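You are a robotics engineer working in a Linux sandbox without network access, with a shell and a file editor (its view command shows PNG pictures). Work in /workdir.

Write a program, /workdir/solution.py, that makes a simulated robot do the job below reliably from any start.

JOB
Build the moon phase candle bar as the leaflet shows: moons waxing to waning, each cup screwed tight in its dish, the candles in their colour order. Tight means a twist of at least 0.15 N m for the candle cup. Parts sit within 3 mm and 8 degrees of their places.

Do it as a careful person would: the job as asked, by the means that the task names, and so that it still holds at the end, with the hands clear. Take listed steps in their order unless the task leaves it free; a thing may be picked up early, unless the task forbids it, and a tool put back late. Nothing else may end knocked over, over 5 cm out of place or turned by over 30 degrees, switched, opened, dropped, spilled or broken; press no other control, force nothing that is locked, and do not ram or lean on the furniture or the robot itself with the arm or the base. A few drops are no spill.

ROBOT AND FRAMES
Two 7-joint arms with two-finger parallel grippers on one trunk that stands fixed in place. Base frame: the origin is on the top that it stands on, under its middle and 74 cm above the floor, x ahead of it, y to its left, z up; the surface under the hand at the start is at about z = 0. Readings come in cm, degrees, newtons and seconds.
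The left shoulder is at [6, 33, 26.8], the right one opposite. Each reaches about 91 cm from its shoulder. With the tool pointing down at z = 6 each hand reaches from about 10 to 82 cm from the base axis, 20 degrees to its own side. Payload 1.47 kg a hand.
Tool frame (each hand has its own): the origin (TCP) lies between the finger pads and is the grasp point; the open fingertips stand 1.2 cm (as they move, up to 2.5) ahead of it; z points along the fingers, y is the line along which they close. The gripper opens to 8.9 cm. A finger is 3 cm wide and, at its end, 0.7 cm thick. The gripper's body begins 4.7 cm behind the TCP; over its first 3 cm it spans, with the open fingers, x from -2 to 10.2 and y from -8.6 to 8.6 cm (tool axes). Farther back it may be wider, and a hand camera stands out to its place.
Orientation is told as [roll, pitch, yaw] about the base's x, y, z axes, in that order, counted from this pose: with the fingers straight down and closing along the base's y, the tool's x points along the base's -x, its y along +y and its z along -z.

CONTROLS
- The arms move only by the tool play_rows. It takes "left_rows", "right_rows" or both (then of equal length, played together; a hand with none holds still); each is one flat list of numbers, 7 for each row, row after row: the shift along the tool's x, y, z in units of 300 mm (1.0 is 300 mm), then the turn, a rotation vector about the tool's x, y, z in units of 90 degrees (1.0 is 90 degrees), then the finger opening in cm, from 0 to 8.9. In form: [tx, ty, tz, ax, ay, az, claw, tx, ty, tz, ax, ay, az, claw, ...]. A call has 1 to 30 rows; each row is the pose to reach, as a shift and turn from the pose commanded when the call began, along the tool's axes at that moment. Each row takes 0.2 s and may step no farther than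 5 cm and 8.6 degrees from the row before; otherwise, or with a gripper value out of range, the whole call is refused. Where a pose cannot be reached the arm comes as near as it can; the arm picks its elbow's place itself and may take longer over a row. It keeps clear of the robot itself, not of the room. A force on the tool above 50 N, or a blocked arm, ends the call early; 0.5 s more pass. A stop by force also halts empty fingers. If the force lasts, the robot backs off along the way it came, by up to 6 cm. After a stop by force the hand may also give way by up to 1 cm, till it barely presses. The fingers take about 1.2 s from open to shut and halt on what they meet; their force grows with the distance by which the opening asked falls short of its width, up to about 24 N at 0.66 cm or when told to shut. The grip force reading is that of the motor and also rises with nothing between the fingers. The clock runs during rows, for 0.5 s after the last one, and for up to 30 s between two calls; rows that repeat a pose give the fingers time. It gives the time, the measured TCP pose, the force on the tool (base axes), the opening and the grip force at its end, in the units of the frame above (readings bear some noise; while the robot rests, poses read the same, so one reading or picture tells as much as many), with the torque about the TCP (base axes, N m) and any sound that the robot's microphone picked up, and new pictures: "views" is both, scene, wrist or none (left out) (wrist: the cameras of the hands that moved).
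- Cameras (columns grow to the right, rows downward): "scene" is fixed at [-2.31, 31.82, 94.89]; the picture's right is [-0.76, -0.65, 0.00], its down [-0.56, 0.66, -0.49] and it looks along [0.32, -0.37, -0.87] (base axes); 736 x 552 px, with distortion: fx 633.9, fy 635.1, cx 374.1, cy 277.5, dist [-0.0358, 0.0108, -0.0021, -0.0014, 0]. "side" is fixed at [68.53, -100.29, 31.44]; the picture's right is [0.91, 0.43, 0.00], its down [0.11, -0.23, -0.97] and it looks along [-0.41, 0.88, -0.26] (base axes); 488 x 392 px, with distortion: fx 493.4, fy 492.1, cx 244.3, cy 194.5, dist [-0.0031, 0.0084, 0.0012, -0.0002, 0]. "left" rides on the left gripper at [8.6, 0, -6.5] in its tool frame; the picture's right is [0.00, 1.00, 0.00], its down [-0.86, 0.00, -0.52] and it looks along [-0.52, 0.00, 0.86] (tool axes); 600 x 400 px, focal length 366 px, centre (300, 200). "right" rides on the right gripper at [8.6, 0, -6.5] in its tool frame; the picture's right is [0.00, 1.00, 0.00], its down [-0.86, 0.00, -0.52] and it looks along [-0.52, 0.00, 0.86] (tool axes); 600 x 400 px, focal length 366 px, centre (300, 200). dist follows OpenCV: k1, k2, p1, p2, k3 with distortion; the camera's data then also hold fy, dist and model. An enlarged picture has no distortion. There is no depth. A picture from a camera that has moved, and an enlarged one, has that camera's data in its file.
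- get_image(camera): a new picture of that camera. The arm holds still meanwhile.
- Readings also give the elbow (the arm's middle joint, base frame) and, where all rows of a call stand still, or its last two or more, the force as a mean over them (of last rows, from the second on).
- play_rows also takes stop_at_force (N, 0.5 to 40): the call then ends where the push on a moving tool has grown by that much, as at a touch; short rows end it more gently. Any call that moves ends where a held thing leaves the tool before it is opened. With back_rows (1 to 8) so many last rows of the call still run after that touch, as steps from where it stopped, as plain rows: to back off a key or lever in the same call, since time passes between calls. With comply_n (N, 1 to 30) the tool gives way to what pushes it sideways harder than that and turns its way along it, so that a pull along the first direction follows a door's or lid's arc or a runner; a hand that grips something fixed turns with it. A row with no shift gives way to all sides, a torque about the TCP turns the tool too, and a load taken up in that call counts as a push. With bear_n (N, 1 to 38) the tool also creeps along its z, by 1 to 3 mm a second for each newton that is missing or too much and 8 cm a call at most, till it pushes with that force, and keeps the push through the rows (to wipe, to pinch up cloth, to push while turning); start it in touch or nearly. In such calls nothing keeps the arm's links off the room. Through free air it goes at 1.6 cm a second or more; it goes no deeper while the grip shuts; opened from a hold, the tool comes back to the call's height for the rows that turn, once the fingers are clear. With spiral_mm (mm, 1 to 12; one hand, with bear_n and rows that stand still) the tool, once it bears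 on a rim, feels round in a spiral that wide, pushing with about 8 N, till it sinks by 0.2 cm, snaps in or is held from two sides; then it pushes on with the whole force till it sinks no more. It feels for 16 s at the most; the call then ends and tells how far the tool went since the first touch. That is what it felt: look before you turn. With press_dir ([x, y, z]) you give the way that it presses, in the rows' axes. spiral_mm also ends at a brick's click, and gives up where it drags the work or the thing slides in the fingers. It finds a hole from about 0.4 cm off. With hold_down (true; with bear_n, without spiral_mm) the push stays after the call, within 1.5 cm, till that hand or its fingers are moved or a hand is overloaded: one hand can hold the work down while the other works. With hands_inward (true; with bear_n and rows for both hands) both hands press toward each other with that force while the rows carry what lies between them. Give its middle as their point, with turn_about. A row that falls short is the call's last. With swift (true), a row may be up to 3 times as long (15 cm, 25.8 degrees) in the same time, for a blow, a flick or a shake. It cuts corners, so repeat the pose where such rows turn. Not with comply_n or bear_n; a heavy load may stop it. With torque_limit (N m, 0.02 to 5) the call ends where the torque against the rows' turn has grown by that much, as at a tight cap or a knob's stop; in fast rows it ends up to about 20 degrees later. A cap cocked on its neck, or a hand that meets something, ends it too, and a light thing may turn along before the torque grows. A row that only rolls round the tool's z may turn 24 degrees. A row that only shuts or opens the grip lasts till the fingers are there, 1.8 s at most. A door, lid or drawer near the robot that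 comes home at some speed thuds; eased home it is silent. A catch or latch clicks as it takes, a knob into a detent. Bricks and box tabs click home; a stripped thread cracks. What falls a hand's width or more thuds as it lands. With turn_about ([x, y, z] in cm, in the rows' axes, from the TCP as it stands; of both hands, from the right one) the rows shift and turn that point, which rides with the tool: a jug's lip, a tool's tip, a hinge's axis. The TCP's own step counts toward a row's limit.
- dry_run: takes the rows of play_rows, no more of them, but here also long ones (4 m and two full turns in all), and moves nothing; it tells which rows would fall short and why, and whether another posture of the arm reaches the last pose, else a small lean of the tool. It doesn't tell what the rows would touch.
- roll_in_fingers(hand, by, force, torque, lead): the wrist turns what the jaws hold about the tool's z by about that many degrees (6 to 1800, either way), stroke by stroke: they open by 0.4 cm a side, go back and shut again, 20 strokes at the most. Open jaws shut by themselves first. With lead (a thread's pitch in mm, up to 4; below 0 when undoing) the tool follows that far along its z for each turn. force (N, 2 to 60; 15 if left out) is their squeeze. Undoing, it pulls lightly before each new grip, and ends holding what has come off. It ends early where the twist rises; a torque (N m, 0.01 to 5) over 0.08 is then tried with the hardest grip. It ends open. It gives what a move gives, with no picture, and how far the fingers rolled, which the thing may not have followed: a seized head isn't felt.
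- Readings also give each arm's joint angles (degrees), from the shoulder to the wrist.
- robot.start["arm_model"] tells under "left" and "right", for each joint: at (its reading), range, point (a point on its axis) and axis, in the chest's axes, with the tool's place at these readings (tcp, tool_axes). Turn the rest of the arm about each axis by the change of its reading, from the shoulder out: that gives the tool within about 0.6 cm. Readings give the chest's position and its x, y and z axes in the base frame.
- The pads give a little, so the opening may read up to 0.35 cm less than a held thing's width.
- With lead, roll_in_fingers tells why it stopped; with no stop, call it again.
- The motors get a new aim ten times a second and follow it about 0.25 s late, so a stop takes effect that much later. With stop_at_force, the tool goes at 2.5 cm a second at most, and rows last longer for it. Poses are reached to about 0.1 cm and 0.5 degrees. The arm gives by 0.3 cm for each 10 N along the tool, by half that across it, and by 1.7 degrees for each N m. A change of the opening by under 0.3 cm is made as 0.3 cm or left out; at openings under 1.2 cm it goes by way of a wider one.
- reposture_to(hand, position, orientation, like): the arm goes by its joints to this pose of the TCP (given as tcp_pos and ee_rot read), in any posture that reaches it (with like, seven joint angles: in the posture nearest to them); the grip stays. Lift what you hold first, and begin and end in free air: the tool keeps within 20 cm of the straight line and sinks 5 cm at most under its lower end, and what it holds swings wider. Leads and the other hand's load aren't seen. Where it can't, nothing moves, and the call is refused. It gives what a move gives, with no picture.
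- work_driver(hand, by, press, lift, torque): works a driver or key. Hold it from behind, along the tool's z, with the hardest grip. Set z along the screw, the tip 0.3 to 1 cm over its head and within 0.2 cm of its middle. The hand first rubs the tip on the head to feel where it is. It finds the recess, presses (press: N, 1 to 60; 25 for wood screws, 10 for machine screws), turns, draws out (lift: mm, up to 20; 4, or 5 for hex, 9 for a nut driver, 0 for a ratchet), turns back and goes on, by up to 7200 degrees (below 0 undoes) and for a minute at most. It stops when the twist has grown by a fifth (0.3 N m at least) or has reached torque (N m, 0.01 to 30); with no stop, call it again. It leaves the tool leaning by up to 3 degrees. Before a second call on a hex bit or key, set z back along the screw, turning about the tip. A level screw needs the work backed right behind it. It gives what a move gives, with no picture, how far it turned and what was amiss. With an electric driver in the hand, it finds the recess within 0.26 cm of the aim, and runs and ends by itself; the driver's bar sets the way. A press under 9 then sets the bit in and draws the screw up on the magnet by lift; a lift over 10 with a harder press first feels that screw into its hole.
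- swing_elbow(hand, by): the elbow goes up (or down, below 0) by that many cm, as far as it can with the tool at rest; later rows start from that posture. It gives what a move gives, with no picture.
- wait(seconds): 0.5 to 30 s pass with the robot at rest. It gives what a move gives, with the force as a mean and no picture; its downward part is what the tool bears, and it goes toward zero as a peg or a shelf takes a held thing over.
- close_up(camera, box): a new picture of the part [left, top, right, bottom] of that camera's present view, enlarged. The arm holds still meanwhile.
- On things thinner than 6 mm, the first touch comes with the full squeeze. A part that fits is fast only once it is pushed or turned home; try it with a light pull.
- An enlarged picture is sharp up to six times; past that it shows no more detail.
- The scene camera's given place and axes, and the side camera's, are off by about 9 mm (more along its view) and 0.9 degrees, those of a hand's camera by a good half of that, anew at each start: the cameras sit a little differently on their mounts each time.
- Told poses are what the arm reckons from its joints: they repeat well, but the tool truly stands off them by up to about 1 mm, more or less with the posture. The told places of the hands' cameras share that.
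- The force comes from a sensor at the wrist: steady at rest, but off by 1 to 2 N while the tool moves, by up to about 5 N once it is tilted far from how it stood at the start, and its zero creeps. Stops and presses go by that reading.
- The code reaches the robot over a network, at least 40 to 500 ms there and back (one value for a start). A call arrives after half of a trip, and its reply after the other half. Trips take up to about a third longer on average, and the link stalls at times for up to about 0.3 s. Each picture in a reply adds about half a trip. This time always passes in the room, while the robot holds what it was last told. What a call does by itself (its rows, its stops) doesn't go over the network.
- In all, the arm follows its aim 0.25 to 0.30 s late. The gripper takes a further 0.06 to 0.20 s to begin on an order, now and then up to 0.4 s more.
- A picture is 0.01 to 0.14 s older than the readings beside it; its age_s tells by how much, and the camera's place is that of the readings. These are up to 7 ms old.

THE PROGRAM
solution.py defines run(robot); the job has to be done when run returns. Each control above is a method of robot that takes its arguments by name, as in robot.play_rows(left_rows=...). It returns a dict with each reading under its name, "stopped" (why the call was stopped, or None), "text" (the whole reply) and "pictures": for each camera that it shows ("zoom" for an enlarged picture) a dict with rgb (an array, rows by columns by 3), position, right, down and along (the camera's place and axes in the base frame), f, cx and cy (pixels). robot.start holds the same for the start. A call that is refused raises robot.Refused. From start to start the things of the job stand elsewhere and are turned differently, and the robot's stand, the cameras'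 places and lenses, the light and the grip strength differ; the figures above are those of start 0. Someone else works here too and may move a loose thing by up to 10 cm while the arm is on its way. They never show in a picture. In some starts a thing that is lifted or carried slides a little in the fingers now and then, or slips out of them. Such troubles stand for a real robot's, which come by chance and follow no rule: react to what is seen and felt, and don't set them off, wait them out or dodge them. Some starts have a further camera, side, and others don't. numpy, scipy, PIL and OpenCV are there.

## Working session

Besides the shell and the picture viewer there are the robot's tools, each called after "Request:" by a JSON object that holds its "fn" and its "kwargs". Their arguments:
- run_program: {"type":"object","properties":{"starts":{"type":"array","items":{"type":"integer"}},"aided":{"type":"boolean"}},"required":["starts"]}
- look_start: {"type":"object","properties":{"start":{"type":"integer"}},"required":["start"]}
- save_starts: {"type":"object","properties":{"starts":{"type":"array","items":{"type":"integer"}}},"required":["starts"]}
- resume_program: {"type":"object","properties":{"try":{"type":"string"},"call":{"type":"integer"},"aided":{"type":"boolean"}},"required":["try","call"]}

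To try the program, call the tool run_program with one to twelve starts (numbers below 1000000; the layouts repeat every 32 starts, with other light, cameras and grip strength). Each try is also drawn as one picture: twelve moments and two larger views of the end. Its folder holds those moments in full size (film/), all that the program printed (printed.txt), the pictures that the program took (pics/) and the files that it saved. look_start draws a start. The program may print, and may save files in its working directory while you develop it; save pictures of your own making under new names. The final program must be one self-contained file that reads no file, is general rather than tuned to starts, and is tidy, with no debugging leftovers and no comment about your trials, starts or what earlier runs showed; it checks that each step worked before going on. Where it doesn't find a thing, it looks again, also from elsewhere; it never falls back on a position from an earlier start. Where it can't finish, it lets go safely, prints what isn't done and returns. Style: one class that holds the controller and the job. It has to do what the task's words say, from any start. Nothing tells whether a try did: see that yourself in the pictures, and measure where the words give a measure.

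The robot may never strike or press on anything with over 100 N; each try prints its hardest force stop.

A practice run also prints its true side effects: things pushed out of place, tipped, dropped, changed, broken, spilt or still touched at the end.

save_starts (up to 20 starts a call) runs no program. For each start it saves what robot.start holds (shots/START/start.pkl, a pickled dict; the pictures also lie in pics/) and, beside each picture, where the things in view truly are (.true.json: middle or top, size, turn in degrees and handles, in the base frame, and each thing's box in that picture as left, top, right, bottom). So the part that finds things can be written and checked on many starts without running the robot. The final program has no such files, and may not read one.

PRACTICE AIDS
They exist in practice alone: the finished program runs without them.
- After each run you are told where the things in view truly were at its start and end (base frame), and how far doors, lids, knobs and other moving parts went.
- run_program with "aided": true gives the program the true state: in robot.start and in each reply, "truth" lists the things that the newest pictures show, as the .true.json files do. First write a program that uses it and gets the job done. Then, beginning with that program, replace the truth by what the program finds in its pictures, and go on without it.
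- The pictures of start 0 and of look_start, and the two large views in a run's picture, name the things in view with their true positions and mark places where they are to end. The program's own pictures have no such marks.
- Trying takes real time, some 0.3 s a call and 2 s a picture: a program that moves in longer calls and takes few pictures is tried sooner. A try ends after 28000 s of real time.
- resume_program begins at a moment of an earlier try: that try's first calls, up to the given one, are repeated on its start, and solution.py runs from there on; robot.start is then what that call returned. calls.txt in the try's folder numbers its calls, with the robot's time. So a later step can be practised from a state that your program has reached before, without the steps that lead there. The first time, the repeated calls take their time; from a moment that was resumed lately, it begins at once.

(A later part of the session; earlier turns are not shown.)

```bash
cd /workdir && cat src/c_vision.py
```

```text
    # ------------------------------------------------------------------ pictures

    def look(self, arm):
        picture = self.call('get_image', camera=arm.name)['pictures'][arm.name]
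        return self.make_view(arm, picture, self.pose(arm), self.width(arm))

    def make_view(self, arm, picture, tool, opening):
        view = SimpleNamespace(arm=arm, tool=tool, opening=opening, load=arm.load, rgb=picture['rgb'], f=picture['f'],
                               centre=np.array([picture['cx'], picture['cy']]) - 0.5, cache={})
        return self.unmasked(view)

    @staticmethod
    def camera(view):
        return view.tool @ view.arm.mount

    def project(self, view, points, camera=None):
        seen = apply(inverse(self.camera(view) if camera is None else camera), points)
        return view.f * seen[..., :2] / np.maximum(seen[..., 2:], 0.01) + view.centre

    def locate(self, view, pixel, height):
        """Where the ray through a pixel meets that height."""
        camera = self.camera(view)
        ray = camera[:3, :3] @ [*(pixel - view.centre), view.f]
        return camera[:3, 3] + ray * (height - camera[2, 3]) / ray[2]

    @staticmethod
    def chroma(view):
        """Red and blue against green, as logarithms."""
        logs = np.log(cv2.GaussianBlur(view.rgb.astype(np.float32), (0, 0), 0.8) + 4)
        return logs[..., 0] - logs[..., 1], logs[..., 2] - logs[..., 1]

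    def learn_table_colour(self, arm, views):
        red, blue = np.concatenate([np.array(self.chroma(view))[:, :260] for view in views], 1)
        counts, reds, blues = np.histogram2d(red.ravel(), blue.ravel(), [np.arange(0.08, 0.5, 0.01), np.arange(-0.18, 0.2, 0.01)])
        i, j = np.unravel_index(cv2.GaussianBlur(counts, (0, 0), 2).argmax(), counts.shape)
        arm.table_colour = np.float32([reds[i], blues[j]])

    def feature(self, view, name):
        """How much each pixel looks like that, from 0 to 1; colours are taken relative to the table's."""
        if name not in view.cache:
            red, blue = np.array(self.chroma(view)) - view.arm.table_colour[:, None, None]
            light = cv2.GaussianBlur(view.rgb.astype(np.float32).mean(2), (0, 0), 0.6) / 255
            makers = {
                'table': lambda: ramp(red, -0.14, -0.08) * ramp(red, 0.32, 0.24) * ramp(abs(blue), 0.14, 0.07),
                'grey': lambda: ramp(red, -0.04, -0.18) * ramp(red, -0.45, -0.35) * ramp(abs(blue), 0.25, 0.15),
                'wood': lambda: ramp(light, 0.55, 0.4) * ramp(blue, -0.02, -0.1) * ramp(blue, -0.6, -0.45),
                'gold': lambda: ramp(blue, -0.4, -0.8) * ramp(red, -0.35, -0.2) * ramp(red, 0.7, 0.5),
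                'brass': lambda: ramp(blue, -0.15, -0.55) * ramp(red, -0.35, -0.2),
                'yellow': lambda: ramp(blue, -0.55, -1.1) * ramp(red, -0.35, -0.2) * ramp(red, 0.3, 0.15),
                'green': lambda: ramp(red, -0.2, -0.5) * ramp(blue, 0.1, -0.1),
                'red': lambda: ramp(red, 0.3, 0.8),
                'blue': lambda: ramp(blue, 0.08, 0.35),
                'dark': lambda: 1 - 2 * light,
                'light': lambda: 2 * light}
            view.cache[name] = makers[name]().astype(np.float32)
        return view.cache[name]

    def render(self, view, pose, shape, size=None, corner=(0, 0)):
        """The silhouette of a shape, which is a list of convex pieces."""
        mask = np.zeros(view.rgb.shape[:2] if size is None else size, np.uint8)
        to_camera = inverse(self.camera(view)) @ pose
        for piece in shape:
            points = apply(to_camera, piece)
            if points[:, 2].min() > 1:
                pixels = np.clip(view.f * points[:, :2] / points[:, 2:] + view.centre - corner, -4000, 4000)
                cv2.fillConvexPoly(mask, cv2.convexHull(np.int32(np.rint(16 * pixels))), 1, cv2.LINE_8, 4)
        return mask

    def unmasked(self, view):
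        """The view with all pixels counted as visible that the robot does not cover."""
        hidden = self.render(view, view.tool, [lattice(*box, 1000) for box in finger_boxes(view.opening)])
        slack = 41 if view.arm.mount is CAMERA_MOUNT else 9
        hidden = cv2.dilate(hidden, np.ones((slack, slack))) | self.render(view, np.eye(4), self.uprights)
        return SimpleNamespace(**{**vars(view), 'visible': np.float32(1 - hidden)})

    def cover(self, view, parts):
        """The pixels that these parts take up, with a margin."""
        mask = np.zeros(view.rgb.shape[:2], np.uint8)
        for part in parts:
            mask |= self.render(view, part.pose, part.body)
        return cv2.dilate(mask, np.ones((9, 9)))

    def masked(self, view, parts=()):
        """The view without the pixels of these parts and of the hand's load."""
        held = [moved(view.load, view.tool @ view.load.pose)] if view.load else []
        return SimpleNamespace(**{**vars(view), 'visible': view.visible * (1 - self.cover(view, [*parts, *held]))})

    @staticmethod
    def sample(image, pixels):
        pixels = np.float32(np.clip(pixels, -100, 2000))
        return cv2.remap(image, pixels[..., 0], pixels[..., 1], cv2.INTER_LINEAR, borderValue=0)

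    def mosaic(self, views, name, height, known=()):
        """A feature on the map's cells at that height, as the mean over the views; known parts count as bare table."""
        rows, columns = np.indices(MAP_SHAPE)
        points = np.float32(np.dstack([MAP_ORIGIN[0] + CELL * rows, MAP_ORIGIN[1] + CELL * columns, np.ones(MAP_SHAPE)]))
        total, count = np.zeros(MAP_SHAPE, np.float32), np.zeros(MAP_SHAPE, np.float32)
        for view in views:
            seen = cv2.transform(points, (inverse(self.camera(view)) @ shift(z=height - 1))[:3])
            pixels = view.f * seen[..., :2] / np.maximum(seen[..., 2:], 0.01) + np.float32(view.centre)
            weight = self.sample(view.visible, pixels)
            image = np.where(self.cover(view, known), np.float32(name == 'table'), self.feature(view, name))
            total += weight * self.sample(image, pixels)
            count += weight
        return total / np.maximum(count, 1)

    # ------------------------------------------------------------------ fitting shapes

    def edge_marks(self, view, pose, piece, name, reach):
        """Points on a convex piece's outline, the pixels where the picture shows them, and the outline's normals."""
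        corners = self.project(view, apply(pose, piece))
        order = cv2.convexHull(np.float32(corners), returnPoints=False)[:, 0]
        starts, ends = piece[order], piece[np.roll(order, -1)]
        ways = corners[np.roll(order, -1)] - corners[order]
        lengths = np.linalg.norm(ways, axis=1) + 1e-9
        travelled = np.r_[0, np.cumsum(np.minimum(lengths, 3000))]
        spots = np.arange(1.5, travelled[-1], max(3, travelled[-1] / 200))
        side = np.searchsorted(travelled, spots) - 1
        share = (spots - travelled[side]) / np.diff(travelled)[side]
        points = starts[side] + share[:, None] * (ends - starts)[side]
        normals = (ways[:, ::-1] * [1, -1] / lengths[:, None])[side]
        pixels = self.project(view, apply(pose, points))
        steps = np.arange(-reach - 1, reach + 1.01, 0.5)
        across = pixels[:, None] + steps[:, None] * normals[:, None]
        if not len(points):
            return points, pixels, normals, np.zeros(0, bool)
        profile = self.sample(self.feature(view, name), across)
        drop = profile[:, :-4] - profile[:, 4:]
        peak = drop[:, 1:-1].argmax(1) + 1
        before, top, after = (drop[np.arange(len(peak)), peak + i] for i in (-1, 0, 1))
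        offset = steps[peak + 2] + 0.25 * np.clip((before - after) / (before - 2 * top + after - 1e-6), -2, 2)
        shown = (self.sample(view.visible, across).min(1) > 0.9) & (apply(pose, points)[:, 2] > 0.03)
        sharp = (top > (0.06 if name in ('dark', 'light') else 0.15)) & (top >= before) & (top >= after)
        return points[shown], (pixels + offset[:, None] * normals)[shown], normals[shown], sharp[shown]

    def align(self, views, pose, pieces, reaches, slack=(1, 1, 0, 0, 0, 10), calibrate=False):
        """Fits a pose to the edges of (piece, feature) pairs; gives it and the share of the edges that agree.

        slack bounds the shifts and turns along the pose's axes. With calibrate, the camera's mount is fitted too.
        """
        arm = views[0].arm
        slack = np.r_[slack, np.repeat([0.5, 0.15], 3) * calibrate]
        free = np.flatnonzero(slack)
        start, mount, state = pose, arm.mount, np.zeros(len(free))

        def changed(values):
            change = np.zeros(12)
            change[free] = values
            return start @ shift(*change[:3]) @ turn(*change[3:6]), mount @ shift(*change[6:9]) @ turn(*change[9:])

        def misfits(values, marks):
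            moved, mounted = changed(values)
            return np.concatenate([((self.project(view, apply(moved, points), view.tool @ mounted if calibrate else None)
                                     - pixels) * normals).sum(1) for view, (points, pixels, normals) in zip(views, marks)])

        for reach in reaches:
            found = [[np.concatenate(column) for column in
                      zip(*[self.edge_marks(view, pose, piece, name, reach) for piece, name in pieces])] for view in views]
            marks = [[column[each[3]] for column in each[:3]] for each in found]
            state = least_squares(lambda values: np.r_[misfits(values, marks), values / slack[free]], state,
                                  loss='cauchy' if reach < 4 else 'soft_l1', f_scale=0.25 * reach, max_nfev=8).x
            pose = changed(state)[0]
            if calibrate:
                arm.mount = changed(state)[1]
        return pose, (abs(misfits(state, marks)) < 1.2).sum() / max(30, sum(len(each[3]) for each in found))

    def match(self, view, pose, shape, name, radius):
        """Slides a shape over the picture, up to that far; gives the best contrast (0 to 1) and the pose there."""
        points = apply(pose, np.vstack(shape))
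        middle, pixels = points.mean(0), self.project(view, points)
        scale = view.f / np.linalg.norm(middle - self.camera(view)[:3, 3])
        rim, reach = max(2, round(0.35 * scale)), round(radius * scale)
        corner = np.floor(pixels.min(0)).astype(int) - rim - 2
        size = np.ceil(pixels.max(0)).astype(int) + rim + 3 - corner
        if size.max() > 700 or abs(corner).max() > 900:
            return 0.0, pose
        inside = self.render(view, pose, shape, size[::-1], corner)
        outside = cv2.dilate(inside, cv2.getStructuringElement(cv2.MORPH_ELLIPSE, (2 * rim + 1,) * 2)) - inside
        window = np.float32([[1, 0, reach - corner[0]], [0, 1, reach - corner[1]]])
        seen, image = (cv2.warpAffine(each, window, tuple(int(n) for n in size + 2 * reach), flags=cv2.INTER_NEAREST)
                       for each in (view.visible, self.feature(view, name)))
        within, beside = (cv2.matchTemplate(image * seen, mask, cv2.TM_CCORR)
                          / np.maximum(cv2.matchTemplate(seen, mask, cv2.TM_CCORR), least * mask.sum() + 1)
                          for mask, least in ((np.float32(inside), 0.6), (np.float32(outside), 0.3)))
        _, score, _, best = cv2.minMaxLoc(within - beside)
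        moved = self.locate(view, self.project(view, middle) + best - reach, middle[2])
        return score, shift(*(moved - middle)) @ pose

    # ------------------------------------------------------------------ the bar and the cameras

    def bar_pieces(self):
        pieces = [(block(42, 12, 0, BAR_TOP), 'dark')]
        pieces += [(apply(slot, SLOT_HOLE), 'dark') for i, slot in enumerate(SLOTS) if ('moon', i) not in self.done]
        pieces += [(apply(stud, STUD), 'gold') for i, stud in enumerate(STUDS) if ('cup', i) not in self.done]
        pieces += [(apply(stud, DISH_RIM), 'light') for i, stud in enumerate(STUDS) if ('dish', i) in self.done]
        return pieces + [(apply(PLACES[key].pose, PLACES[key].shape[0]), 'gold') for key in self.done if key[0] == 'cup']

    @staticmethod
    def spot(yaws, layers):
        """The flat pose at which (map, region) pairs agree best; a region tells which local x, y belong to it."""
        offsets = np.dstack([*(np.indices((101, 101)) - 49.5) * 2 * CELL, np.zeros((101, 101))])
        best = 0.0, np.eye(4)
        for yaw in yaws:
            x, y, _ = apply(turn(z=-yaw), offsets).transpose(2, 0, 1)
            response = np.mean([cv2.filter2D(chart[::2, ::2], -1, np.float32(region(x, y) / region(x, y).sum()))
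                                for chart, region in layers], 0)
            _, score, _, (column, row) = cv2.minMaxLoc(response)
            if score > best[0]:
                best = score, shift(*MAP_ORIGIN + 2 * CELL * np.array([row, column]) - CELL) @ turn(z=yaw)
        return best

    def spot_bar(self, views):
        """A dark oblong with the table round it; it may come out turned end for end."""
        contrast = self.mosaic(views, 'wood', BAR_TOP) - self.mosaic(views, 'table', BAR_TOP)
        return self.spot(range(0, 180, 2), [
            (contrast, lambda x, y: (abs(x) < 21) & (abs(y) < 6)),
            (-contrast, lambda x, y: abs(np.maximum(abs(x) - 21, abs(y) - 6) - 1) < 1)])

    def spot_leaflet(self, views):
        """The middle of the leaflet's lower edge, with x pointing the way it leans."""
        contrast = self.mosaic(views, 'grey', 0) - self.mosaic(views, 'table', 0)
        return self.spot(range(-60, 61, 2), [
            (contrast, lambda x, y: (abs(x - 2) < 2) & (abs(y) < 21)),
            (-contrast, lambda x, y: (abs(x + 1) < 1) & (abs(y) < 21)),
            (-contrast, lambda x, y: (abs(x - 1) < 1) & (abs(abs(y) - 22) < 1))])

    def orient_bar(self, views, pose):
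        """Of the two ways round, the one that puts the slots on the dark spots."""
        def darkness(candidate):
            spots = apply(candidate, [slot[:3, 3] for slot in SLOTS])[None]
            total = 0.0
            for view in views:
                pixels = self.project(view, spots)
                light = self.feature(view, 'light')
                hollow = cv2.morphologyEx(light, cv2.MORPH_BLACKHAT, np.ones((25, 25)))
                total += (self.sample(cv2.dilate(hollow, np.ones((9, 9))), pixels) * self.sample(view.visible, pixels)).sum()
            return total

        return max(pose, pose @ turn(z=180), key=darkness)

    def calibrate(self, views, pose):
        """Fits the mount of the camera that took these views, and the bar's pose with it."""
        pose, _ = self.align(views, pose, self.bar_pieces()[:1], (30, 18, 10, 6), (3, 3, 0, 0, 0, 10), True)
        return self.align(views, self.orient_bar(views, pose), self.bar_pieces(), (6, 4, 3, 2, 2), calibrate=True)
```

```bash
cd /workdir && cat src/d_stock.py src/e_survey.py
```

```text
    # ------------------------------------------------------------------ finding the parts

    def peaks(self, views, name, heights, radius, least, ground=1.0):
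        """Places where a feature stands out in a round patch at these heights; the ground map weighs them."""
        chart = np.mean([self.mosaic(views, name, height, self.parts + self.placed()) for height in heights], 0)
        distance = CELL * np.hypot(*np.indices((41, 41)) - 20)
        patch, ring = distance <= radius, abs(distance - radius - 1.2) < 0.6
        response = cv2.filter2D(chart, -1, np.float32(patch / patch.sum() - ring / ring.sum()))
        self.paint(response, apply(self.leaflet, lattice((0, 60), (-21, 21), (0, 0), 60)), 0)
        tops = (response * ground > least) & (response >= cv2.dilate(response, np.uint8(distance <= 2)))
        return [shift(*MAP_ORIGIN + CELL * cell) for cell in np.argwhere(tops)]

    def best_views(self, views, point, count=5):
        """The nearest views that show the surroundings of a point."""
        def rank(view):
            shown = self.sample(view.visible, self.project(view, point + circle(2.0)[None])).mean()
            return np.linalg.norm(self.camera(view)[:3, 3] - point) / (shown ** 3 + 1e-6)

        return [view for view in sorted(views, key=rank)[:count] if rank(view) < 130]

    def rate(self, views, part, radius):
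        """The part moved to where the views show it best, with the mean contrast as its score."""
        scores, poses = zip(*[self.match(view, part.pose, part.shape, part.colour, radius) for view in views])
        found = moved(part, np.average(poses, 0, np.maximum(scores, 0.01) ** 2))
        found.score = np.mean(scores)
        return found

    def recognise(self, views, guesses, radius, yaws=()):
        """The guess that the views bear out best, after turning the better ones by the yaws, one after another."""
        rated = sorted((self.rate(views, guess, radius) for guess in guesses), key=lambda part: -part.score)
        for yaw in yaws:
            rated = [max([self.rate(views, moved(part, yawed(part.pose, angle)), 0.4) for angle in (0, -yaw, yaw)],
                         key=lambda part: part.score) for part in rated[:3]]
        return max(rated, key=lambda part: part.score)

    def lacking(self, kind, sort=None):
        """How many such parts are still wanted that are neither in a hand nor in the stock."""
        def count(parts):
            return sum(part.kind == kind and sort in (None, part.sort) for part in parts if part)

        return count(PLACES.values()) - count(self.placed() + self.parts + [arm.load for arm in self.arms])

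    def adopt(self, views, spots, guesses, yaws=(), least=0.42):
        """Tries the guesses at each spot and adds the clearest finds to the stock, as far as they are wanted."""
        found = []
        for spot in spots:
            rivals = [moved(guess, spot @ guess.pose) for guess in guesses]
            near = self.best_views(views, middle(rivals[0]))
            if near:
                found.append(self.recognise(near, rivals, 1.0, yaws))
        for part in sorted(found, key=lambda part: -part.score):
            apart = all(np.linalg.norm(middle(part) - middle(other)) > 2.3 for other in self.parts + self.placed())
            if part.score > least and apart and self.lacking(part.kind, part.sort if part.kind == 'candle' else None) > 0:
                self.parts.append(part)

    def take_stock(self, views):
        """Finds the loose parts, and maps whatever else is not bare table."""
        self.parts = []
        bare = cv2.blur(self.mosaic(views, 'table', RACK_TOP), (17, 17))
        for colour in COLOURS:
            if self.lacking('candle', colour):
                spots = self.peaks(views, colour, [3, 6, 9], 0.6, 0.25, bare < 0.4)
                self.adopt(views, spots, [make_part('candle', colour, shift(z=0.6))])
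        if self.lacking('moon'):
            guesses = [make_part('moon', phase, shift(z=RACK_TOP) @ turn(z=yaw) @ shift(x=-lean))
                       for phase, lean in zip(PHASES, (1.0, 0.8, 0.4, 0)) for yaw in range(0, 360, 30)]
            self.adopt(views, self.peaks(views, 'gold', [2.5, 4, 5.5], 0.9, 0.12, bare < 0.4), guesses, (10, 4))
        if self.lacking('cup'):
            poses = [shift(z=1.2) @ turn(z=yaw) @ turn(y=90) for yaw in range(0, 180, 30)] + [shift(z=1.55)]
            guesses = [make_part('cup', None, pose) for pose in poses]
            self.adopt(views, self.peaks(views, 'gold', [1.2], 1.2, 0.25), guesses, (10, 4), 0.35)
        if self.lacking('dish'):
            self.adopt(views, self.peaks(views, 'grey', [1.1], 2.5, 0.3), [make_part('dish', None, np.eye(4))], least=0.6)
        self.map_clutter(views)

    def map_clutter(self, views):
        """What is not seen to be bare table counts as high as a box, but as low as a rack round racked parts."""
        bar = SimpleNamespace(pose=self.bar, body=[block(42, 12, 0, BAR_TOP)])
        leaflet = SimpleNamespace(pose=self.leaflet, body=[np.vstack([lattice((0, 20), (-21, 21), (0, 0), 50),
                                                                      lattice((16, 16), (-21, 21), (29, 29), 50)])])
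        bare = self.mosaic(views, 'table', 1.0, self.parts + self.placed() + [bar, leaflet])
        heights = np.full(MAP_SHAPE, 4.6, np.float32)
        for part in self.parts:
            if part.kind in ('moon', 'candle') and standing(part):
                self.paint(heights, apply(part.pose, circle(5.5)), BAR_TOP)
                self.paint(bare, apply(part.pose, block(6, 4.6, 0, 0) if part.kind == 'moon' else circle(2.6)), 0)
        self.clutter = heights * cv2.morphologyEx(np.uint8(bare < 0.4), cv2.MORPH_OPEN, np.ones((3, 3)))
        self.map_obstacles()

    # ------------------------------------------------------------------ looking round

    def look_from(self, arm, choices):
        """One view for each (poses, penalties) pair of which the arm can reach a pose."""
        views = []
        for poses, penalties in choices:
            try:
                self.go(arm, poses, penalties)
                views.append(self.look(arm))
            except Setback:
                continue
        return views

    def sweep(self, arm):
        """Views from high up, all round the arm's column; no two sweeps running look from the same places."""
        arm.sweeps += 1
        stations = [(95, 34), (60, 46), (28, 36), (0, 48), (-30, 40), (-65, 38)]
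        if arm.sweeps % 2 == 0:
            stations = [(115, 40), (75, 33), (42, 50), (10, 35), (-20, 52), (-50, 34)]
        if not arm.parked:
            stations.reverse()
        return self.look_from(arm, [([self.around(arm, heading + aside, reach, 42, 18) for aside in (0, -8, 8)], [0, 1, 1])
                                    for heading, reach in stations])

    def circle_bar(self, arm):
        """Views of the bar from all sides and from two heights."""
        places, outward = np.arange(-18, 19, 6), bearing(self.bar[:3, 3] - arm.shoulder)
        return self.look_from(arm, [([hand_pose(apply(self.bar, [x, 0, (15, 26)[k % 2]]), outward + 45 * k - 157) for x in places],
                                     0.05 * abs(places - (-12, 12, 12, -12)[k % 4])) for k in range(8)])

    def get_bearings(self):
        """Finds the bar and the leaflet, calibrates the hand cameras and takes stock."""
        self.clutter[:] = 15
        self.clutter[self.cells([52, 0])[0]:] = 30
        self.map_obstacles()
        self.park(self.arms[1])
        views = []
        for _ in range(3):
            for arm in self.arms:
                views += self.sweep(arm)
                self.learn_table_colour(arm, [view for view in views if view.arm is arm])
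            (bar_score, bar), (leaflet_score, leaflet) = self.spot_bar(views), self.spot_leaflet(views)
            if min(bar_score, leaflet_score) > 0.4:
                break
        else:
            raise Setback('the bar or the leaflet is not in sight')
        self.bar, self.leaflet = bar, leaflet
        self.clutter[:] = 11.7
        self.map_obstacles()
        fits = []
        for arm in self.arms[::-1]:
            views += self.circle_bar(arm)
            fits.append(self.calibrate(self.best_views([view for view in views if view.arm is arm], self.bar[:3, 3], 11), self.bar))
        self.bar, agreement = max(fits, key=lambda fit: fit[1])
        if agreement < 0.3:
            raise Setback('the cameras cannot be calibrated on the bar')
        views = [self.unmasked(view) for view in views]
        self.leaflet = self.spot_leaflet(views)[1]
        self.take_stock(views)

    def survey(self):
        """Looks over the whole table afresh."""
        views = [view for arm in sorted(self.arms, key=lambda arm: arm.parked) for view in self.sweep(arm)]
        self.take_stock(views)

    def peer(self, arm, part, azimuths):
        """A slanting view of a part from one of these sides."""
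        point, poses, penalties = middle(part), [], []
        for azimuth, aside, tilt, back in product(azimuths, (0, -20, 20), (-22, -8), (10, 17)):
            poses.append(hand_pose(point, azimuth + aside, tilt) @ shift(z=-back))
            sight = np.linspace(point, (poses[-1] @ arm.mount)[:3, 3], 20)[3:]
            hidden = self.room(np.c_[sight, np.ones(len(sight))]).min() < 0
            penalties.append(3 * hidden + 0.05 * abs(aside) + 0.05 * tilt + 0.05 * back)
        self.go(arm, poses, np.array(penalties))
        return self.look(arm)

    def socket_shows(self, view, pose):
        """Whether the end of a cup that the pose's z points to has the wide, dark hole."""
        inner, outer = (np.median(self.sample(self.feature(view, 'light'), self.project(view, apply(pose, circle(radius, 1.55)))[None]))
                        for radius in (0.5, 1.0))
        return inner < 0.6 * outer

    def sight(self, view, guesses, radius, yaws=()):
        """The best of the guesses, fitted closely to one view."""
        part = self.recognise([view], guesses, radius, yaws)
        if part.score < 0.4:
            raise Setback(f'the {part.kind} is not where it was')
        outline = [np.vstack(part.shape[1:]), part.shape[0]] if part.kind == 'moon' else part.shape
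        flat = shift(*part.pose[:3, 3]) @ turn(z=bearing(part.pose[:3, 1]) - 90)
        pieces = [(apply(inverse(flat) @ part.pose, piece), part.colour) for piece in outline]
        fitted, _ = self.align([view], flat, pieces, (4, 3, 2), (0.3, 0.3, 0, 0, 0, 3 * bool(yaws)))
        return moved(part, fitted @ inverse(flat) @ part.pose)

    def inspect(self, arm, part):
        """Settles a moon's phase by its face, and which end of a lying cup is the socket."""
        if part.kind == 'moon':
            view = self.peer(arm, part, bearing(part.pose[:3, 1]) + np.array([0, 180]))
            found = self.sight(view, [make_part('moon', phase, part.pose @ turn(z=yaw)) for phase in MOONS for yaw in (0, 180)], 1.5)
        else:
            view = self.peer(arm, part, bearing(part.pose[:3, 2]) + np.array([0, 180]))
            found = self.sight(view, [moved(part, yawed(part.pose, yaw)) for yaw in range(0, 180, 15)], 1.5, (5, 2))
            if (inverse(found.pose) @ self.camera(view))[2, 3] < 0:
                found.pose = found.pose @ turn(y=180)
            if not self.socket_shows(view, found.pose):
                found.pose = found.pose @ turn(y=180)
        vars(part).update(vars(found), known=True)

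    def sight_bar(self, view):
        """Corrects the bar's pose from a close view."""
        view = self.masked(view, [part for part in self.placed() if part.kind in ('moon', 'candle')])
        bar, agreement = self.align([view], self.bar, self.bar_pieces(), (8, 4, 2, 2))
        if agreement < 0.25:
            raise Setback('the bar is not where it was')
        self.bar = bar
```

```bash
cd /workdir && cat src/f_job.py; cat dev/log.py; cat res.py; cat build.sh; cat off.py
```

```text
    # ------------------------------------------------------------------ planning a transfer

    @staticmethod
    def grasps(part):
        """Families of tool poses that take the part; within a family it comes to sit alike in the hand."""
        width, axis = WIDTHS[part.kind], part.pose[:3, 2]
        if abs(axis[2]) > 0.7:
            point = apply(part.pose, [{'crescent': 1, 'half': 1, 'gibbous': 0.6}.get(part.sort, 0), 0, 0])
            yaw = bearing(part.pose[:3, 0])
            families = [[yaw], [yaw + 180]] if part.kind == 'moon' else [range(0, 360, 15)]
            for (rank, (height, floor)), tilt, azimuths in product(enumerate(HOLDS[part.kind]), (0, 20, -20, 38, -38), families):
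                yield 2 * rank + 0.05 * abs(tilt), [pinch(point + height * UP, azimuth, tilt, width, point[2] + floor) for azimuth in azimuths]
        else:
            for tilt, yaw, along in [(55, 180, 0.94), (-35, 0, 0.94), (45, 180, 1.05), (-45, 0, 1.05), (-25, 0, 0.94),
                                     *product((0, 25, -25), (0, 180), [0])]:
                point = apply(part.pose, [0, 0, along])
                yield 0.5 * (abs(tilt) == 25), [pinch(point, bearing(axis) + yaw, tilt, width, point[2] - width / 2 + 0.1)]

    @staticmethod
    def in_hand(part, grasp):
        """The part in the tool's frame; a round one is given the turn that lays its y along the tool's."""
        pose = inverse(grasp) @ part.pose
        return moved(part, pose if part.kind == 'moon' else pose @ turn(z=bearing(pose[1]) - 90))

    def plan_setting(self, arm, load, goals, screwed):
        """The cost, the posture above and the tool pose for setting a load down at the handiest goal."""
        seats = [goal @ inverse(load.pose) for goal in goals]
        seats = [seat for seat in seats if seat[2, 2] < (-0.97 if screwed else -0.35)]
        if not seats:
            return np.inf, None, None
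        routes = [[shift(z=HOVER) @ seat, seat @ shift(z=-HOVER)] + [seat @ turn(z=roll) for roll in (-120, -60) if screwed] + [seat]
                  for seat in seats]
        costs, postures = self.plan(arm, routes, WIDTHS[load.kind] + SPARE)
        return costs.min(), postures[costs.argmin()], seats[costs.argmin()]

    def plan_transfer(self, arms, part, goals, screwed=False):
        """The cheapest way for one of the arms to take the part to one of the goal poses."""
        best = SimpleNamespace(cost=np.inf)
        for (penalty, grasps), arm in product(self.grasps(part), arms):
            extra = penalty + 0.5 * arm.parked
            if extra >= best.cost:
                continue
            routes = [[grasp @ shift(z=-HOVER), shift(z=HOVER) @ grasp, grasp] for grasp in grasps]
            costs, postures = self.plan(arm, routes, WIDTHS[part.kind] + SPARE)
            grasp, cost = grasps[costs.argmin()], costs.min() + extra
            if cost < best.cost:
                cost += self.plan_setting(arm, self.in_hand(part, grasp), goals, screwed)[0]
            if cost < best.cost:
                best = SimpleNamespace(cost=cost, arm=arm, grasp=grasp, posture=postures[costs.argmin()], goals=goals)
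        return best

    @staticmethod
    def variants(part):
        """The poses that differ only by the part's symmetry."""
        step = 15 if part.kind != 'moon' else 180 if part.sort == 'full' else 360
        return [yawed(part.pose, yaw) for yaw in range(0, 360, step)]

    def free_spots(self, near):
        """Roomy places on the table, the handier first."""
        points = lattice((4, 60), (-60, 60), (0, 0), 2)
        room = self.levels[0][1][self.cells(points)]
        reaches = np.linalg.norm(points[:, None, :2] - [arm.shoulder[:2] for arm in self.arms], axis=2)
        costs = (np.maximum(0, 9 - room) + 0.2 * np.maximum(0, 28 - reaches.min(1))
                 + 0.05 * np.linalg.norm(points[:, None] - near, axis=2).sum(1))
        spots = []
        for index in np.argsort(costs):
            if room[index] > 3.5 and len(spots) < 20 and all(np.linalg.norm(points[index] - spot) > 7 for spot in spots):
                spots.append(points[index])
        return [shift(*spot) for spot in spots]

    def plan_staging(self, part, target):
        """A transfer to a free spot: upright if it can then go on to its target, else lying where there is more room."""
        spots, options = self.free_spots([middle(part), middle(target)]), []
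        for spot in spots:
            staged = moved(part, spot @ shift(z=1.55 * (part.kind == 'cup')))
            transfer = self.plan_transfer(self.arms, part, self.variants(staged))
            if transfer.cost < np.inf:
                transfer.cost += self.plan_transfer(self.arms, staged, self.variants(target), part.kind == 'cup').cost
            options += [transfer] * int(transfer.cost < np.inf)
            if len(options) == 3:
                break
        for spot in spots[:6] if part.kind == 'cup' and not options else []:
            lying = [spot @ shift(z=1.2) @ turn(z=yaw) @ turn(y=90) for yaw in range(0, 360, 30)]
            routes = [[next(self.grasps(moved(part, pose)))[1][0]] for pose in lying]
            costs = np.min([self.plan(arm, routes, WIDTHS['cup'] + SPARE)[0] for arm in self.arms], 0)
            goals = [pose @ turn(z=roll) for pose, cost in zip(lying, costs) if cost < costs.min() + 1 for roll in (0, 180)]
            options.append(self.plan_transfer(self.arms, part, goals))
            options[-1].cost += costs.min()
        return min(options, key=lambda option: option.cost, default=SimpleNamespace(cost=np.inf))

    # ------------------------------------------------------------------ handling

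    def check_hold(self, arm):
        if abs(self.width(arm) - WIDTHS[arm.load.kind]) > 0.4:
            kind, arm.load = arm.load.kind, None
            raise Setback(f'the {kind} is not in the hand')

    def take(self, part, transfer):
        arm, hold = transfer.arm, inverse(part.pose) @ transfer.grasp
        self.grip(arm, WIDTHS[part.kind] + SPARE)
        self.travel(arm, transfer.grasp @ shift(z=-HOVER), transfer.posture)
        found = self.sight(self.look(arm), [part], 1.5, (3,) if part.kind == 'moon' or not standing(part) else ())
        if part.kind == 'moon':
            found.pose = found.pose @ shift(x=(inverse(found.pose) @ part.pose)[0, 3])
        grasp = found.pose @ hold
        if self.move(arm, grasp @ shift(z=0.5 - HOVER), 1.0) or self.move(arm, grasp, 0.5, stop_at_force=5):
            raise Setback(f'the hand met something on its way to the {part.kind}')
        self.grip(arm, max(0.0, WIDTHS[part.kind] - 0.8))
        arm.load = self.in_hand(found, grasp)
        self.check_hold(arm)
        self.parts = [other for other in self.parts if other is not part]
        self.rise(arm, HOVER, step=0.7)
        self.check_hold(arm)

    def carry(self, arm, goals, screwed=False):
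        """Brings the load over the handiest goal and gives that goal."""
        cost, posture, seat = self.plan_setting(arm, arm.load, goals, screwed)
        if cost == np.inf:
            raise Setback(f'the {arm.load.kind} cannot be set down there')
        self.travel(arm, shift(z=HOVER) @ seat, posture)
        self.check_hold(arm)
        return seat @ arm.load.pose

    def lower(self, arm, seat, depth):
        """Lowers the load till it touches; tells how far above the seat it stays."""
        if not self.move(arm, shift(z=depth + 0.3) @ seat, 0.5, stop_at_force=5):
            self.move(arm, shift(z=-0.3) @ seat, 0.15, stop_at_force=3)
        self.check_hold(arm)
        return self.pose(arm)[2, 3] - seat[2, 3]

    def insert(self, arm, seat, depth):
        """Lowers the load into its place, and feels round for the way in when it lands on the rim."""
        for offset in [np.zeros(3), *circle(0.1, count=4), *circle(0.2, count=8)]:
            if self.lower(arm, shift(*offset) @ seat, depth) < depth / 2:
                return
            self.rise(arm, 0.4)
        raise Setback(f'the {arm.load.kind} does not go into its place')

    def release(self, arm):
        self.grip(arm, WIDTHS[arm.load.kind] + SPARE)
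        arm.load = None

    def withdraw(self, arm):
        self.move(arm, arm.aim @ shift(z=-HOVER), 1.0)

    def screw_tight(self, arm, seat):
        """Turns the cup that sits on its stud till the twist rises."""
        self.move(arm, seat)
        for _ in range(2):
            reply = self.call('roll_in_fingers', hand=arm.name, by=1500, force=20, torque=0.22, lead=1.0)
            arm.aim = self.pose(arm)
            if 'twist' in (reply['stopped'] or ''):
                break
        self.grip(arm, WIDTHS['cup'] + SPARE)
        if 'twist' not in (reply['stopped'] or ''):
            raise Setback('the cup does not tighten')

    def stage(self, part, transfer):
        """Moves a part to a free spot."""
        arm = transfer.arm
        self.take(part, transfer)
        goal = self.carry(arm, transfer.goals)
        self.look(arm)
        if self.lower(arm, goal @ inverse(arm.load.pose), 0.5) > 0.6:
            raise Setback('the spot is not free')
        vars(part).update(pose=goal)
        self.release(arm)
        self.parts.append(part)
        self.withdraw(arm)

    def fit(self, arm, key):
        """Puts the load in its place on the bar and checks that it sits there."""
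        kind, screwed = key[0], key[0] == 'cup'
        goal = self.carry(arm, self.variants(self.target(key)), screwed)
        goal = inverse(self.bar) @ goal
        self.sight_bar(self.look(arm))
        seat = shift(z=THREAD * screwed) @ self.bar @ goal @ inverse(arm.load.pose)
        self.insert(arm, seat, DEPTHS[kind])
        self.release(arm)
        if screwed:
            self.screw_tight(arm, seat)
        self.withdraw(arm)
        self.done.add(key)
        self.look(arm)

    # ------------------------------------------------------------------ the job

    def target(self, key):
        return moved(PLACES[key], self.bar @ PLACES[key].pose)

    def choose(self, key):
        """The loose part for a place: of the right sort, and as far left or right among its like as the place is."""
        target = self.target(key)
        while True:
            alike = [part for part in self.parts if (part.kind, part.sort) == (target.kind, target.sort)]
            alike = alike or [part for part in self.parts if part.kind == target.kind == 'moon' and not part.known]
            if not alike:
                raise Setback(f'no {target.kind} for this place is in sight')
            rivals = [self.target(other) for other in PLACES if other not in self.done and PLACES[other].sort == target.sort and other[0] == key[0]]
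            rank = sum(rival.pose[1, 3] < target.pose[1, 3] - 0.1 for rival in rivals)
            part = sorted(alike, key=lambda part: part.pose[1, 3])[min(rank, len(alike) - 1)]
            self.map_obstacles(part)
            if part.known or not (part.kind == 'moon' or not standing(part)):
                return part
            self.inspect(min(self.arms, key=lambda arm: np.linalg.norm(arm.shoulder - middle(part)) + 15 * arm.parked), part)

    def place(self, key):
        part, target = self.choose(key), self.target(key)
        for _ in range(4):
            self.map_obstacles(part)
            transfer = self.plan_transfer(self.arms, part, self.variants(target), key[0] == 'cup')
            if transfer.cost < np.inf:
                self.take(part, transfer)
                return self.fit(transfer.arm, key)
            transfer = self.plan_staging(part, target)
            if transfer.cost == np.inf:
                break
            self.stage(part, transfer)
        raise Setback(f'no way was found to bring the {part.kind} to its place')

    def recover(self):
        """Brings the hands up, empty."""
        for arm in self.arms:
            if arm.load:
                raise Setback('holding')
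            if not arm.parked and self.pose(arm)[2, 3] < 20:
                self.grip(arm, min(8.9, max(arm.claw, self.width(arm) + SPARE)))
                self.withdraw(arm)
        self.map_obstacles()

    def build(self):
        self.get_bearings()
        for key in [key for key in PLACES if key not in self.done]:
            for attempt in range(4):
                try:
                    if attempt:
                        self.survey()
                    self.place(key)
                    break
                except Setback as setback:
                    print(f'{key[0]} {key[1] + 1}: {setback}')
                    self.recover()
        self.map_obstacles()
        for arm in self.arms:
            if not arm.parked:
                self.park(arm)


import pickle, time, sys, traceback, zlib, base64
class Dev(CandleBar):
    saved, lines, n, step, states = [], [], 0, None, {}
    def snapshot(self):
        d = {k: v for k, v in vars(self).items() if k not in ('robot', 'levels', 'truth')}
        d['reading'] = {k: v for k, v in self.reading.items() if k not in ('pictures', 'truth')}
        self.states[self.n] = zlib.compress(pickle.dumps(d))
    def fit(self, arm, key):
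        self.snapshot(); self.log('SNAP fit'); return super().fit(arm, key)
    def survey(self):
        self.snapshot(); self.log('SNAP survey'); return super().survey()
    def log(self, *a, show=False):
        s = '%d t%.0f %s ' % (self.n, self.reading['t'], self.step or '') + ' '.join(str(np.round(x, 2).tolist()) if isinstance(x, (np.ndarray, float, np.floating)) else str(x) for x in a)
        self.lines.append(s)
        if show: print(s)
    def call(self, control, **k):
        try: r = super().call(control, **k)
        except self.robot.Refused as e:
            self.log('REFUSED', control, str(e)[:150]); raise
        self.n += 1
        if r.get('truth'): self.truth = r['truth']
        if r.get('stopped'):
            h = k.get('hand') or ('left' if 'left_rows' in k else 'right')
            self.log('stopped', control, r['stopped'][:70], np.array(r[h + '_tcp_pos']), 'F', np.array(r[h + '_ft_force']), 'w', r[h + '_grip_width'])
        snd = [l for l in r['text'].split('\n') if l.startswith('sound')]
        if snd: self.log(snd[0])
        if control == 'roll_in_fingers': self.log([l for l in r['text'].split('\n') if l.startswith(('fingers rolled', 'strokes'))], np.array(r[k['hand'] + '_tcp_pos']))
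        return r
    def look(self, arm):
        self.truth = None
        v = super().look(arm)
        self.saved.append(dict(rgb=cv2.imencode('.png', v.rgb)[1], f=v.f, cx=v.centre[0] + .5, cy=v.centre[1] + .5, tool=v.tool, hand=arm.name, opening=v.opening,
            tag=sys._getframe(1).f_code.co_name, n=self.n, step=self.step, load=arm.load and (arm.load.kind, arm.load.sort, arm.load.pose), bar=self.bar, done=set(self.done), truth=self.truth,
            parts=[(p.kind, p.sort, p.pose) for p in self.parts]))
        return v
    def calibrate(self, views, pose):
        r = super().calibrate(views, pose); self.log('calibrated', views[0].arm.name, len(views), 'agree', r[1], r[0][:2, 3], bearing(r[0][:3, 0])); return r
    def take_stock(self, views):
        t = time.time(); super().take_stock(views)
        self.log('stock', len(views), '%.0fs' % (time.time() - t), ' '.join('%s%s(%.0f,%.0f)%d' % (p.kind[:2], (p.sort or '')[:2], *middle(p)[:2], 100 * p.score) for p in self.parts))
    def sight(self, view, guesses, radius, yaws=()):
        try: p = super().sight(view, guesses, radius, yaws)
        except Setback: self.log('sight failed', self.recognise([view], guesses, radius, yaws).score); raise
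        self.saved[-1]['found'] = (p.kind, p.sort, p.pose)
        self.log('sight', p.kind, p.sort, p.pose[:3, 3], 'd', (p.pose - guesses[0].pose)[:2, 3], 'score', self.rate([view], p, .3).score); return p
    def sight_bar(self, view):
        b = self.bar; super().sight_bar(view); d = inverse(b) @ self.bar
        self.saved[-1]['found'] = self.bar
        self.log('bar d', d[:2, 3], bearing(d[:3, 0]))
    def take(self, part, t):
        self.log('take', t.arm.name, part.kind, part.sort, 'cost', t.cost, 'tilt', np.degrees(np.arcsin(t.grasp[2, 0])), 'q', t.posture.round().astype(int))
        super().take(part, t); self.log('held w', self.width(t.arm))
        if EXTRA: self.look(t.arm)
    def lower(self, arm, seat, depth):
        h = super().lower(arm, seat, depth); self.log('lower', h, 'F', np.array(self.reading[arm.name + '_ft_force'])); return h
    def find_way(self, arm, joints):
        w = super().find_way(arm, joints)
        if len(w) > 1: self.log('vias', len(w) - 1)
        return w
    def place(self, key):
        self.step = '%s%d' % key; self.snapshot(); self.log('SNAP real %.0f' % (time.time() - T0))
        try: return super().place(key)
        except Setback as e: self.log('SETBACK', e); raise
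EXTRA = True
STATE = None
T0 = time.time()
def job(c): c.build()
def run(robot):
    t = time.time()
    if STATE:
        c = Dev.__new__(Dev); vars(c).update(pickle.loads(zlib.decompress(base64.b64decode(STATE)))); c.robot = robot
        if 'left_tcp_pos' in robot.start: c.reading = robot.start
        c.map_obstacles(); c.get_bearings = lambda: None
    else: c = Dev(robot)
    try: job(c)
    except Exception: print(traceback.format_exc()[-700:])
    print('done', len(c.done), 'calls', c.n, 't', c.reading['t'], 'real %.0f' % (time.time() - t), 'cpu %.0f' % time.process_time())
    open('log.txt', 'w').write('\n'.join(c.lines) + '\n')
    pickle.dump(dict(states=c.states, views=c.saved, mounts=[a.mount for a in c.arms], colours=[getattr(a, 'table_colour', None) for a in c.arms], leaflet=c.leaflet, clutter=c.clutter.astype(np.float16)), open('views.pkl', 'wb'))
# usage: res.py run start call [job file]
import sys,pickle,base64,subprocess
D=pickle.load(open(f'/workdir/runs/{sys.argv[1]}_start{sys.argv[2]}/views.pkl','rb'))
s=open('/workdir/dev/log.py').read()+'\nSTATE = %r\n'%base64.b64encode(D['states'][int(sys.argv[3])]).decode()
if len(sys.argv)>4: s+=open(sys.argv[4]).read()
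open('/workdir/tmp/tail.py','w').write(s); subprocess.run(['/workdir/build.sh','tmp/tail.py'])
#!/bin/bash
# usage: build.sh [dev tail]
cd /workdir; cat src/[a-z]_*.py $1 > solution.py; python -c "import ast;ast.parse(open('solution.py').read())" && wc -l solution.py
import glob,pickle,sys,time,os
sys.path.insert(0,'/workdir')
src=''.join(open(f).read() for f in sorted(glob.glob('/workdir/src/[a-z]_*.py')))
open('/workdir/tmp/built.py','w').write(src)
exec(compile(src,'/workdir/tmp/built.py','exec'))
from truth import truth
from vm import mont
np.set_printoptions(precision=2,suppress=True,linewidth=200)

class Fake:
    Refused=Exception
    def __init__(s,n): s.start=pickle.load(open(f'/workdir/shots/{n%32}/start.pkl','rb'))
def load(run,n):
    c=CandleBar(Fake(n)); V=[]
    for v in pickle.load(open(f'/workdir/runs/{run}_start{n}/views.pkl','rb')):
        w=c.make_view(c.arms[HANDS.index(v['hand'])],v,v['tool'],v['opening']); w.tag=v['tag']; V.append(w)
    for a in c.arms: c.learn_table_colour(a,[v for v in V if v.arm is a and v.tag=='s'])
    return c,V
def yaw(p): return bearing(p[:3,0])
def draw(c,v,pose,pieces,im=None,col=(0,255,0),sc=1):
    im=cv2.resize(v.rgb,None,fx=sc,fy=sc,interpolation=cv2.INTER_CUBIC) if im is None else im
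    for p in pieces:
        p=p[0] if isinstance(p,tuple) else p
        uv=np.clip((c.project(v,apply(pose,p))+.5)*sc-.5,-4000,4000)
        cv2.polylines(im,[cv2.convexHull(np.int32(uv*16))],True,col,1,cv2.LINE_AA,4)
    return im
def load2(run,n,tags=None):
    D=pickle.load(open(f'/workdir/runs/{run}_start{n}/views.pkl','rb')); c=CandleBar(Fake(n if n%32<22 else 0)); V=[]
    for a,m,col in zip(c.arms,D['mounts'],D['colours']): a.mount,a.table_colour=m,col
    c.leaflet=D['leaflet']; c.clutter=D['clutter'].astype(np.float32)
    for v in D['views']:
        if tags and v['tag'] not in tags: continue
        v=dict(v,rgb=cv2.imdecode(v['rgb'],1)); w=c.make_view(c.arms[HANDS.index(v['hand'])],v,v['tool'],v['opening'])
        w.load=v['load'] and make_part(*v['load'])
        for k in ('tag','n','step','bar','done','truth','parts'): setattr(w,k,v[k])
        w.found=v.get('found'); V.append(w)
    return c,V
def marks(c,v,pose,pieces,reach,im,sc):
    for p,name in pieces:
        pts,px,nm,sh=c.edge_marks(v,pose,p,name,reach)
        for u,s in zip(px,sh): cv2.circle(im,tuple(int(x) for x in (u+.5)*sc),1,(255,255,0) if s else (255,0,0),-1)
    return im
```

```bash
cd /workdir && cat dev/t3.py dev/t4.py dev/j1.py; cat runs/021_start0/log.txt | tail -40; nproc; free -g; ls runs | tail -8
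```

```text
    def solids(self, without): return []

import pickle, time
np.set_printoptions(precision=0, suppress=True, linewidth=200)
def run(robot):
    c = CandleBar(robot); L, R = c.arms
    def tryit(arm, G, flip=0):
        q, miss = c.solve(arm, G[None], c.seeds(arm, G[None], flip))
        if miss[0] > .1: return 'x'
        gap = c.clearance(arm, q, hand_spheres(4), True)[0]
        ok = c.reposture(arm, G, q[0]); t = ('ok ' if ok else 'NO ') + '%.1f' % gap
        if ok and flip: t += ' ' + robot.dry_run(**c.rows(arm, shift(z=-11) @ G, 3))['text'][:60]
        return t
    c.grip(L, 4); c.grip(R, 4)
    c.park(R)
    c.go(L, c.around(L, 30, 45, 35))
    for flip in (1, -1):
        print('own flip', flip, [(r, tryit(L, hand_pose([6, 33 + r, 15], 90 + 60 * flip), flip)) for r in (18, 15, 13, 11)])
    c.go(L, c.around(L, 30, 45, 35))
    for cam, tilt in ((90, -30), (-90, 30), (-90, 50)):
        print('own tilt', cam, tilt, [(r, tryit(L, hand_pose([6, 33 + r, 5], cam + 16*(cam<0), tilt))) for r in (20, 16, 13, 11, 9)])
        c.go(L, c.around(L, 60, 45, 35))


import pickle
def run(robot):
    c = CandleBar(robot); out = []
    c.clutter[:] = 12; c.map_obstacles()
    arm = c.arms[1]; c.park(c.arms[0])
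    s = robot.start['pictures']['side']; cam = np.array(s['position'], float)
    p = np.array([38, -48, 24.]); az = bearing(cam - p)
    for a, ops in ((180, (8.9, 6.9, 4.1, 2.5, 1.4, 0.8)), (90, (2.5,))):
        c.go(arm, [hand_pose(p, az + a)])
        for o in ops:
            c.grip(arm, o)
            d = p + [0, 0, 7] - cam; u = s['f'] * np.array([d @ s['right'], d @ s['down']]) / (d @ s['along']) + [s['cx'], s['cy']]
            z = robot.close_up(camera='side', box=[int(u[0] - 110), max(0, int(u[1] - 100)), int(u[0] + 110), int(u[1] + 100)])['pictures']['zoom']
            out.append(dict(z, tool=c.pose(arm), opening=c.width(arm)))
    pickle.dump(out, open('views.pkl', 'wb'))
def job(c):
    a = c.arms[0]; base = hand_pose([29.565, 5.045, 6.48], -88)
    def rep(tag, t=''):
        p = c.pose(a); c.log(tag, p[:3, 3] - base[:3, 3], rotvec(inverse(base) @ p), 'F', np.array(c.reading['left_ft_force']), t, show=True)
    for mode, offs in (('push', ((-.1, 0), (.14, 0))), ('spiral', ((.15, 0), (-.12, -.12), (.25, .2))), ('wiggle', ((.15, 0), (-.12, -.12)))):
        for off in offs:
            seat = shift(*off) @ base
            c.move(a, shift(z=1.3) @ seat, 0.5); rep('above')
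            if mode == 'push':
                c.move(a, shift(z=-0.3) @ seat, 0.15, stop_at_force=15); rep('%s %s' % (mode, off))
            elif mode == 'spiral':
                r = c.call('play_rows', **c.rows(a, a.aim, 1, 2), bear_n=8, spiral_mm=4); a.aim = c.pose(a); rep('%s %s' % (mode, off), r['text'][-260:].replace('\n', '|'))
            else:
                pts = [(0, 0)] * 3 + [(r * np.cos(t), r * np.sin(t)) for r, t in zip(np.linspace(.05, .2, 16), np.arange(16) * np.pi / 3)] + [(0, 0)]
                r = c.call('play_rows', left_rows=[float(v) for x, y in pts for v in (x / 30, y / 30, 0, 0, 0, 0, 0)], bear_n=6); a.aim = c.pose(a); rep('%s %s' % (mode, off))
            c.rise(a, 8.2 - a.aim[2, 3], step=0.5)
42 t67  calibrated right 8 agree 0.79 [26.68, -11.48] -87.96
43 t72  vias 1
60 t96  calibrated left 8 agree 0.72 [26.75, -11.47] -88.13
60 t96  stock 28 9s cagr(40,-19)74 caye(40,-14)67 care(40,-24)73 cabl(40,-8)79 mofu(39,11)82 mocr(38,-34)80 moha(40,0)78 mocr(39,5)78 mogi(38,-41)78 mogi(39,16)71 moha(38,-46)70 cu(31,-40)63 cu(23,-47)61 cu(48,0)61 cu(3,10)53 di(12,-21)86 di(46,-44)79 di(32,-60)78 di(39,29)70
62 t110 moon0 sight moon crescent [39.27, 5.16, 2.0] d [-0.08, -0.05] score 0.81
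62 t110 moon0 take left moon crescent cost 1.73 tilt 0.0 q [41, 2, 0, 131, 0, 47, -45]
65 t115 moon0 sight moon crescent [39.31, 5.32, 2.0] d [0.04, 0.16] score 0.81
69 t124 moon0 held w 0.8
72 t126 moon0 bar d [-0.06, -0.24] -0.87
74 t132 moon0 stopped play_rows stopped in row 6 (left hand): the force on the tool changed by as much [29.54, 5.02, 7.39] F [0.5, 0.2, 0.6] w 0.8
74 t132 moon0 lower 0.91 F [0.5, 0.2, 0.6]
77 t136 moon0 stopped play_rows stopped in row 6 (left hand): the force on the tool changed by as much [29.57, 5.09, 7.37] F [0.1, -0.3, 0.3] w 0.8
77 t136 moon0 lower 0.89 F [0.1, -0.3, 0.3]
80 t140 moon0 stopped play_rows stopped in row 6 (left hand): the force on the tool changed by as much [29.53, 5.08, 7.4] F [-0.1, -0.6, 0.6] w 0.8
80 t140 moon0 lower 0.92 F [-0.1, -0.6, 0.6]
83 t143 moon0 stopped play_rows stopped in row 4 (left hand): the force on the tool changed by as much [29.39, 5.07, 7.52] F [0.8, -0.2, 0.3] w 0.8
83 t143 moon0 lower 1.04 F [0.8, -0.2, 0.3]
86 t147 moon0 stopped play_rows stopped in row 5 (left hand): the force on the tool changed by as much [29.45, 4.96, 7.46] F [0.3, 0.1, 0.1] w 0.8
86 t147 moon0 lower 0.98 F [0.3, 0.1, 0.1]
89 t151 moon0 stopped play_rows stopped in row 5 (left hand): the force on the tool changed by as much [29.68, 5.0, 7.5] F [-0.3, -0.3, 0.1] w 0.8
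89 t151 moon0 lower 1.02 F [-0.3, -0.3, 0.1]
92 t155 moon0 stopped play_rows stopped in row 5 (left hand): the force on the tool changed by as much [29.66, 5.16, 7.46] F [0.1, -0.3, 0.3] w 0.8
92 t155 moon0 lower 0.98 F [0.1, -0.3, 0.3]
95 t159 moon0 stopped play_rows stopped in row 6 (left hand): the force on the tool changed by as much [29.5, 5.16, 7.46] F [0.3, -0.9, 0.2] w 0.8
95 t159 moon0 lower 0.98 F [0.3, -0.9, 0.2]
98 t162 moon0 stopped play_rows stopped in row 4 (left hand): the force on the tool changed by as much [29.33, 5.27, 7.58] F [0.1, 0.0, -0.1] w 0.8
98 t162 moon0 lower 1.1 F [0.1, 0.0, -0.1]
101 t166 moon0 stopped play_rows stopped in row 4 (left hand): the force on the tool changed by as much [29.32, 5.0, 7.57] F [0.9, -0.2, 0.1] w 0.8
101 t166 moon0 lower 1.09 F [0.9, -0.2, 0.1]
104 t169 moon0 stopped play_rows stopped in row 5 (left hand): the force on the tool changed by as much [29.42, 4.91, 7.51] F [0.8, 0.0, 0.3] w 0.8
104 t169 moon0 lower 1.03 F [0.8, 0.0, 0.3]
107 t173 moon0 stopped play_rows stopped in row 5 (left hand): the force on the tool changed by as much [29.46, 4.88, 7.52] F [0.2, 0.3, 0.3] w 0.8
107 t173 moon0 lower 1.04 F [0.2, 0.3, 0.3]
110 t177 moon0 stopped play_rows stopped in row 5 (left hand): the force on the tool changed by as much [29.6, 4.88, 7.51] F [0.1, 0.5, 0.2] w 0.8
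110 t177 moon0 lower 1.03 F [0.1, 0.5, 0.2]
111 t178 moon0 SETBACK the moon does not go into its place
2
               total        used        free      shared  buff/cache   available
Mem:               3           0           3           0           0           3
Swap:              0           0           0
016_start13
017_start13
018_start0
019_start0
020_start0
021_start0
022_start0
023_start0
```

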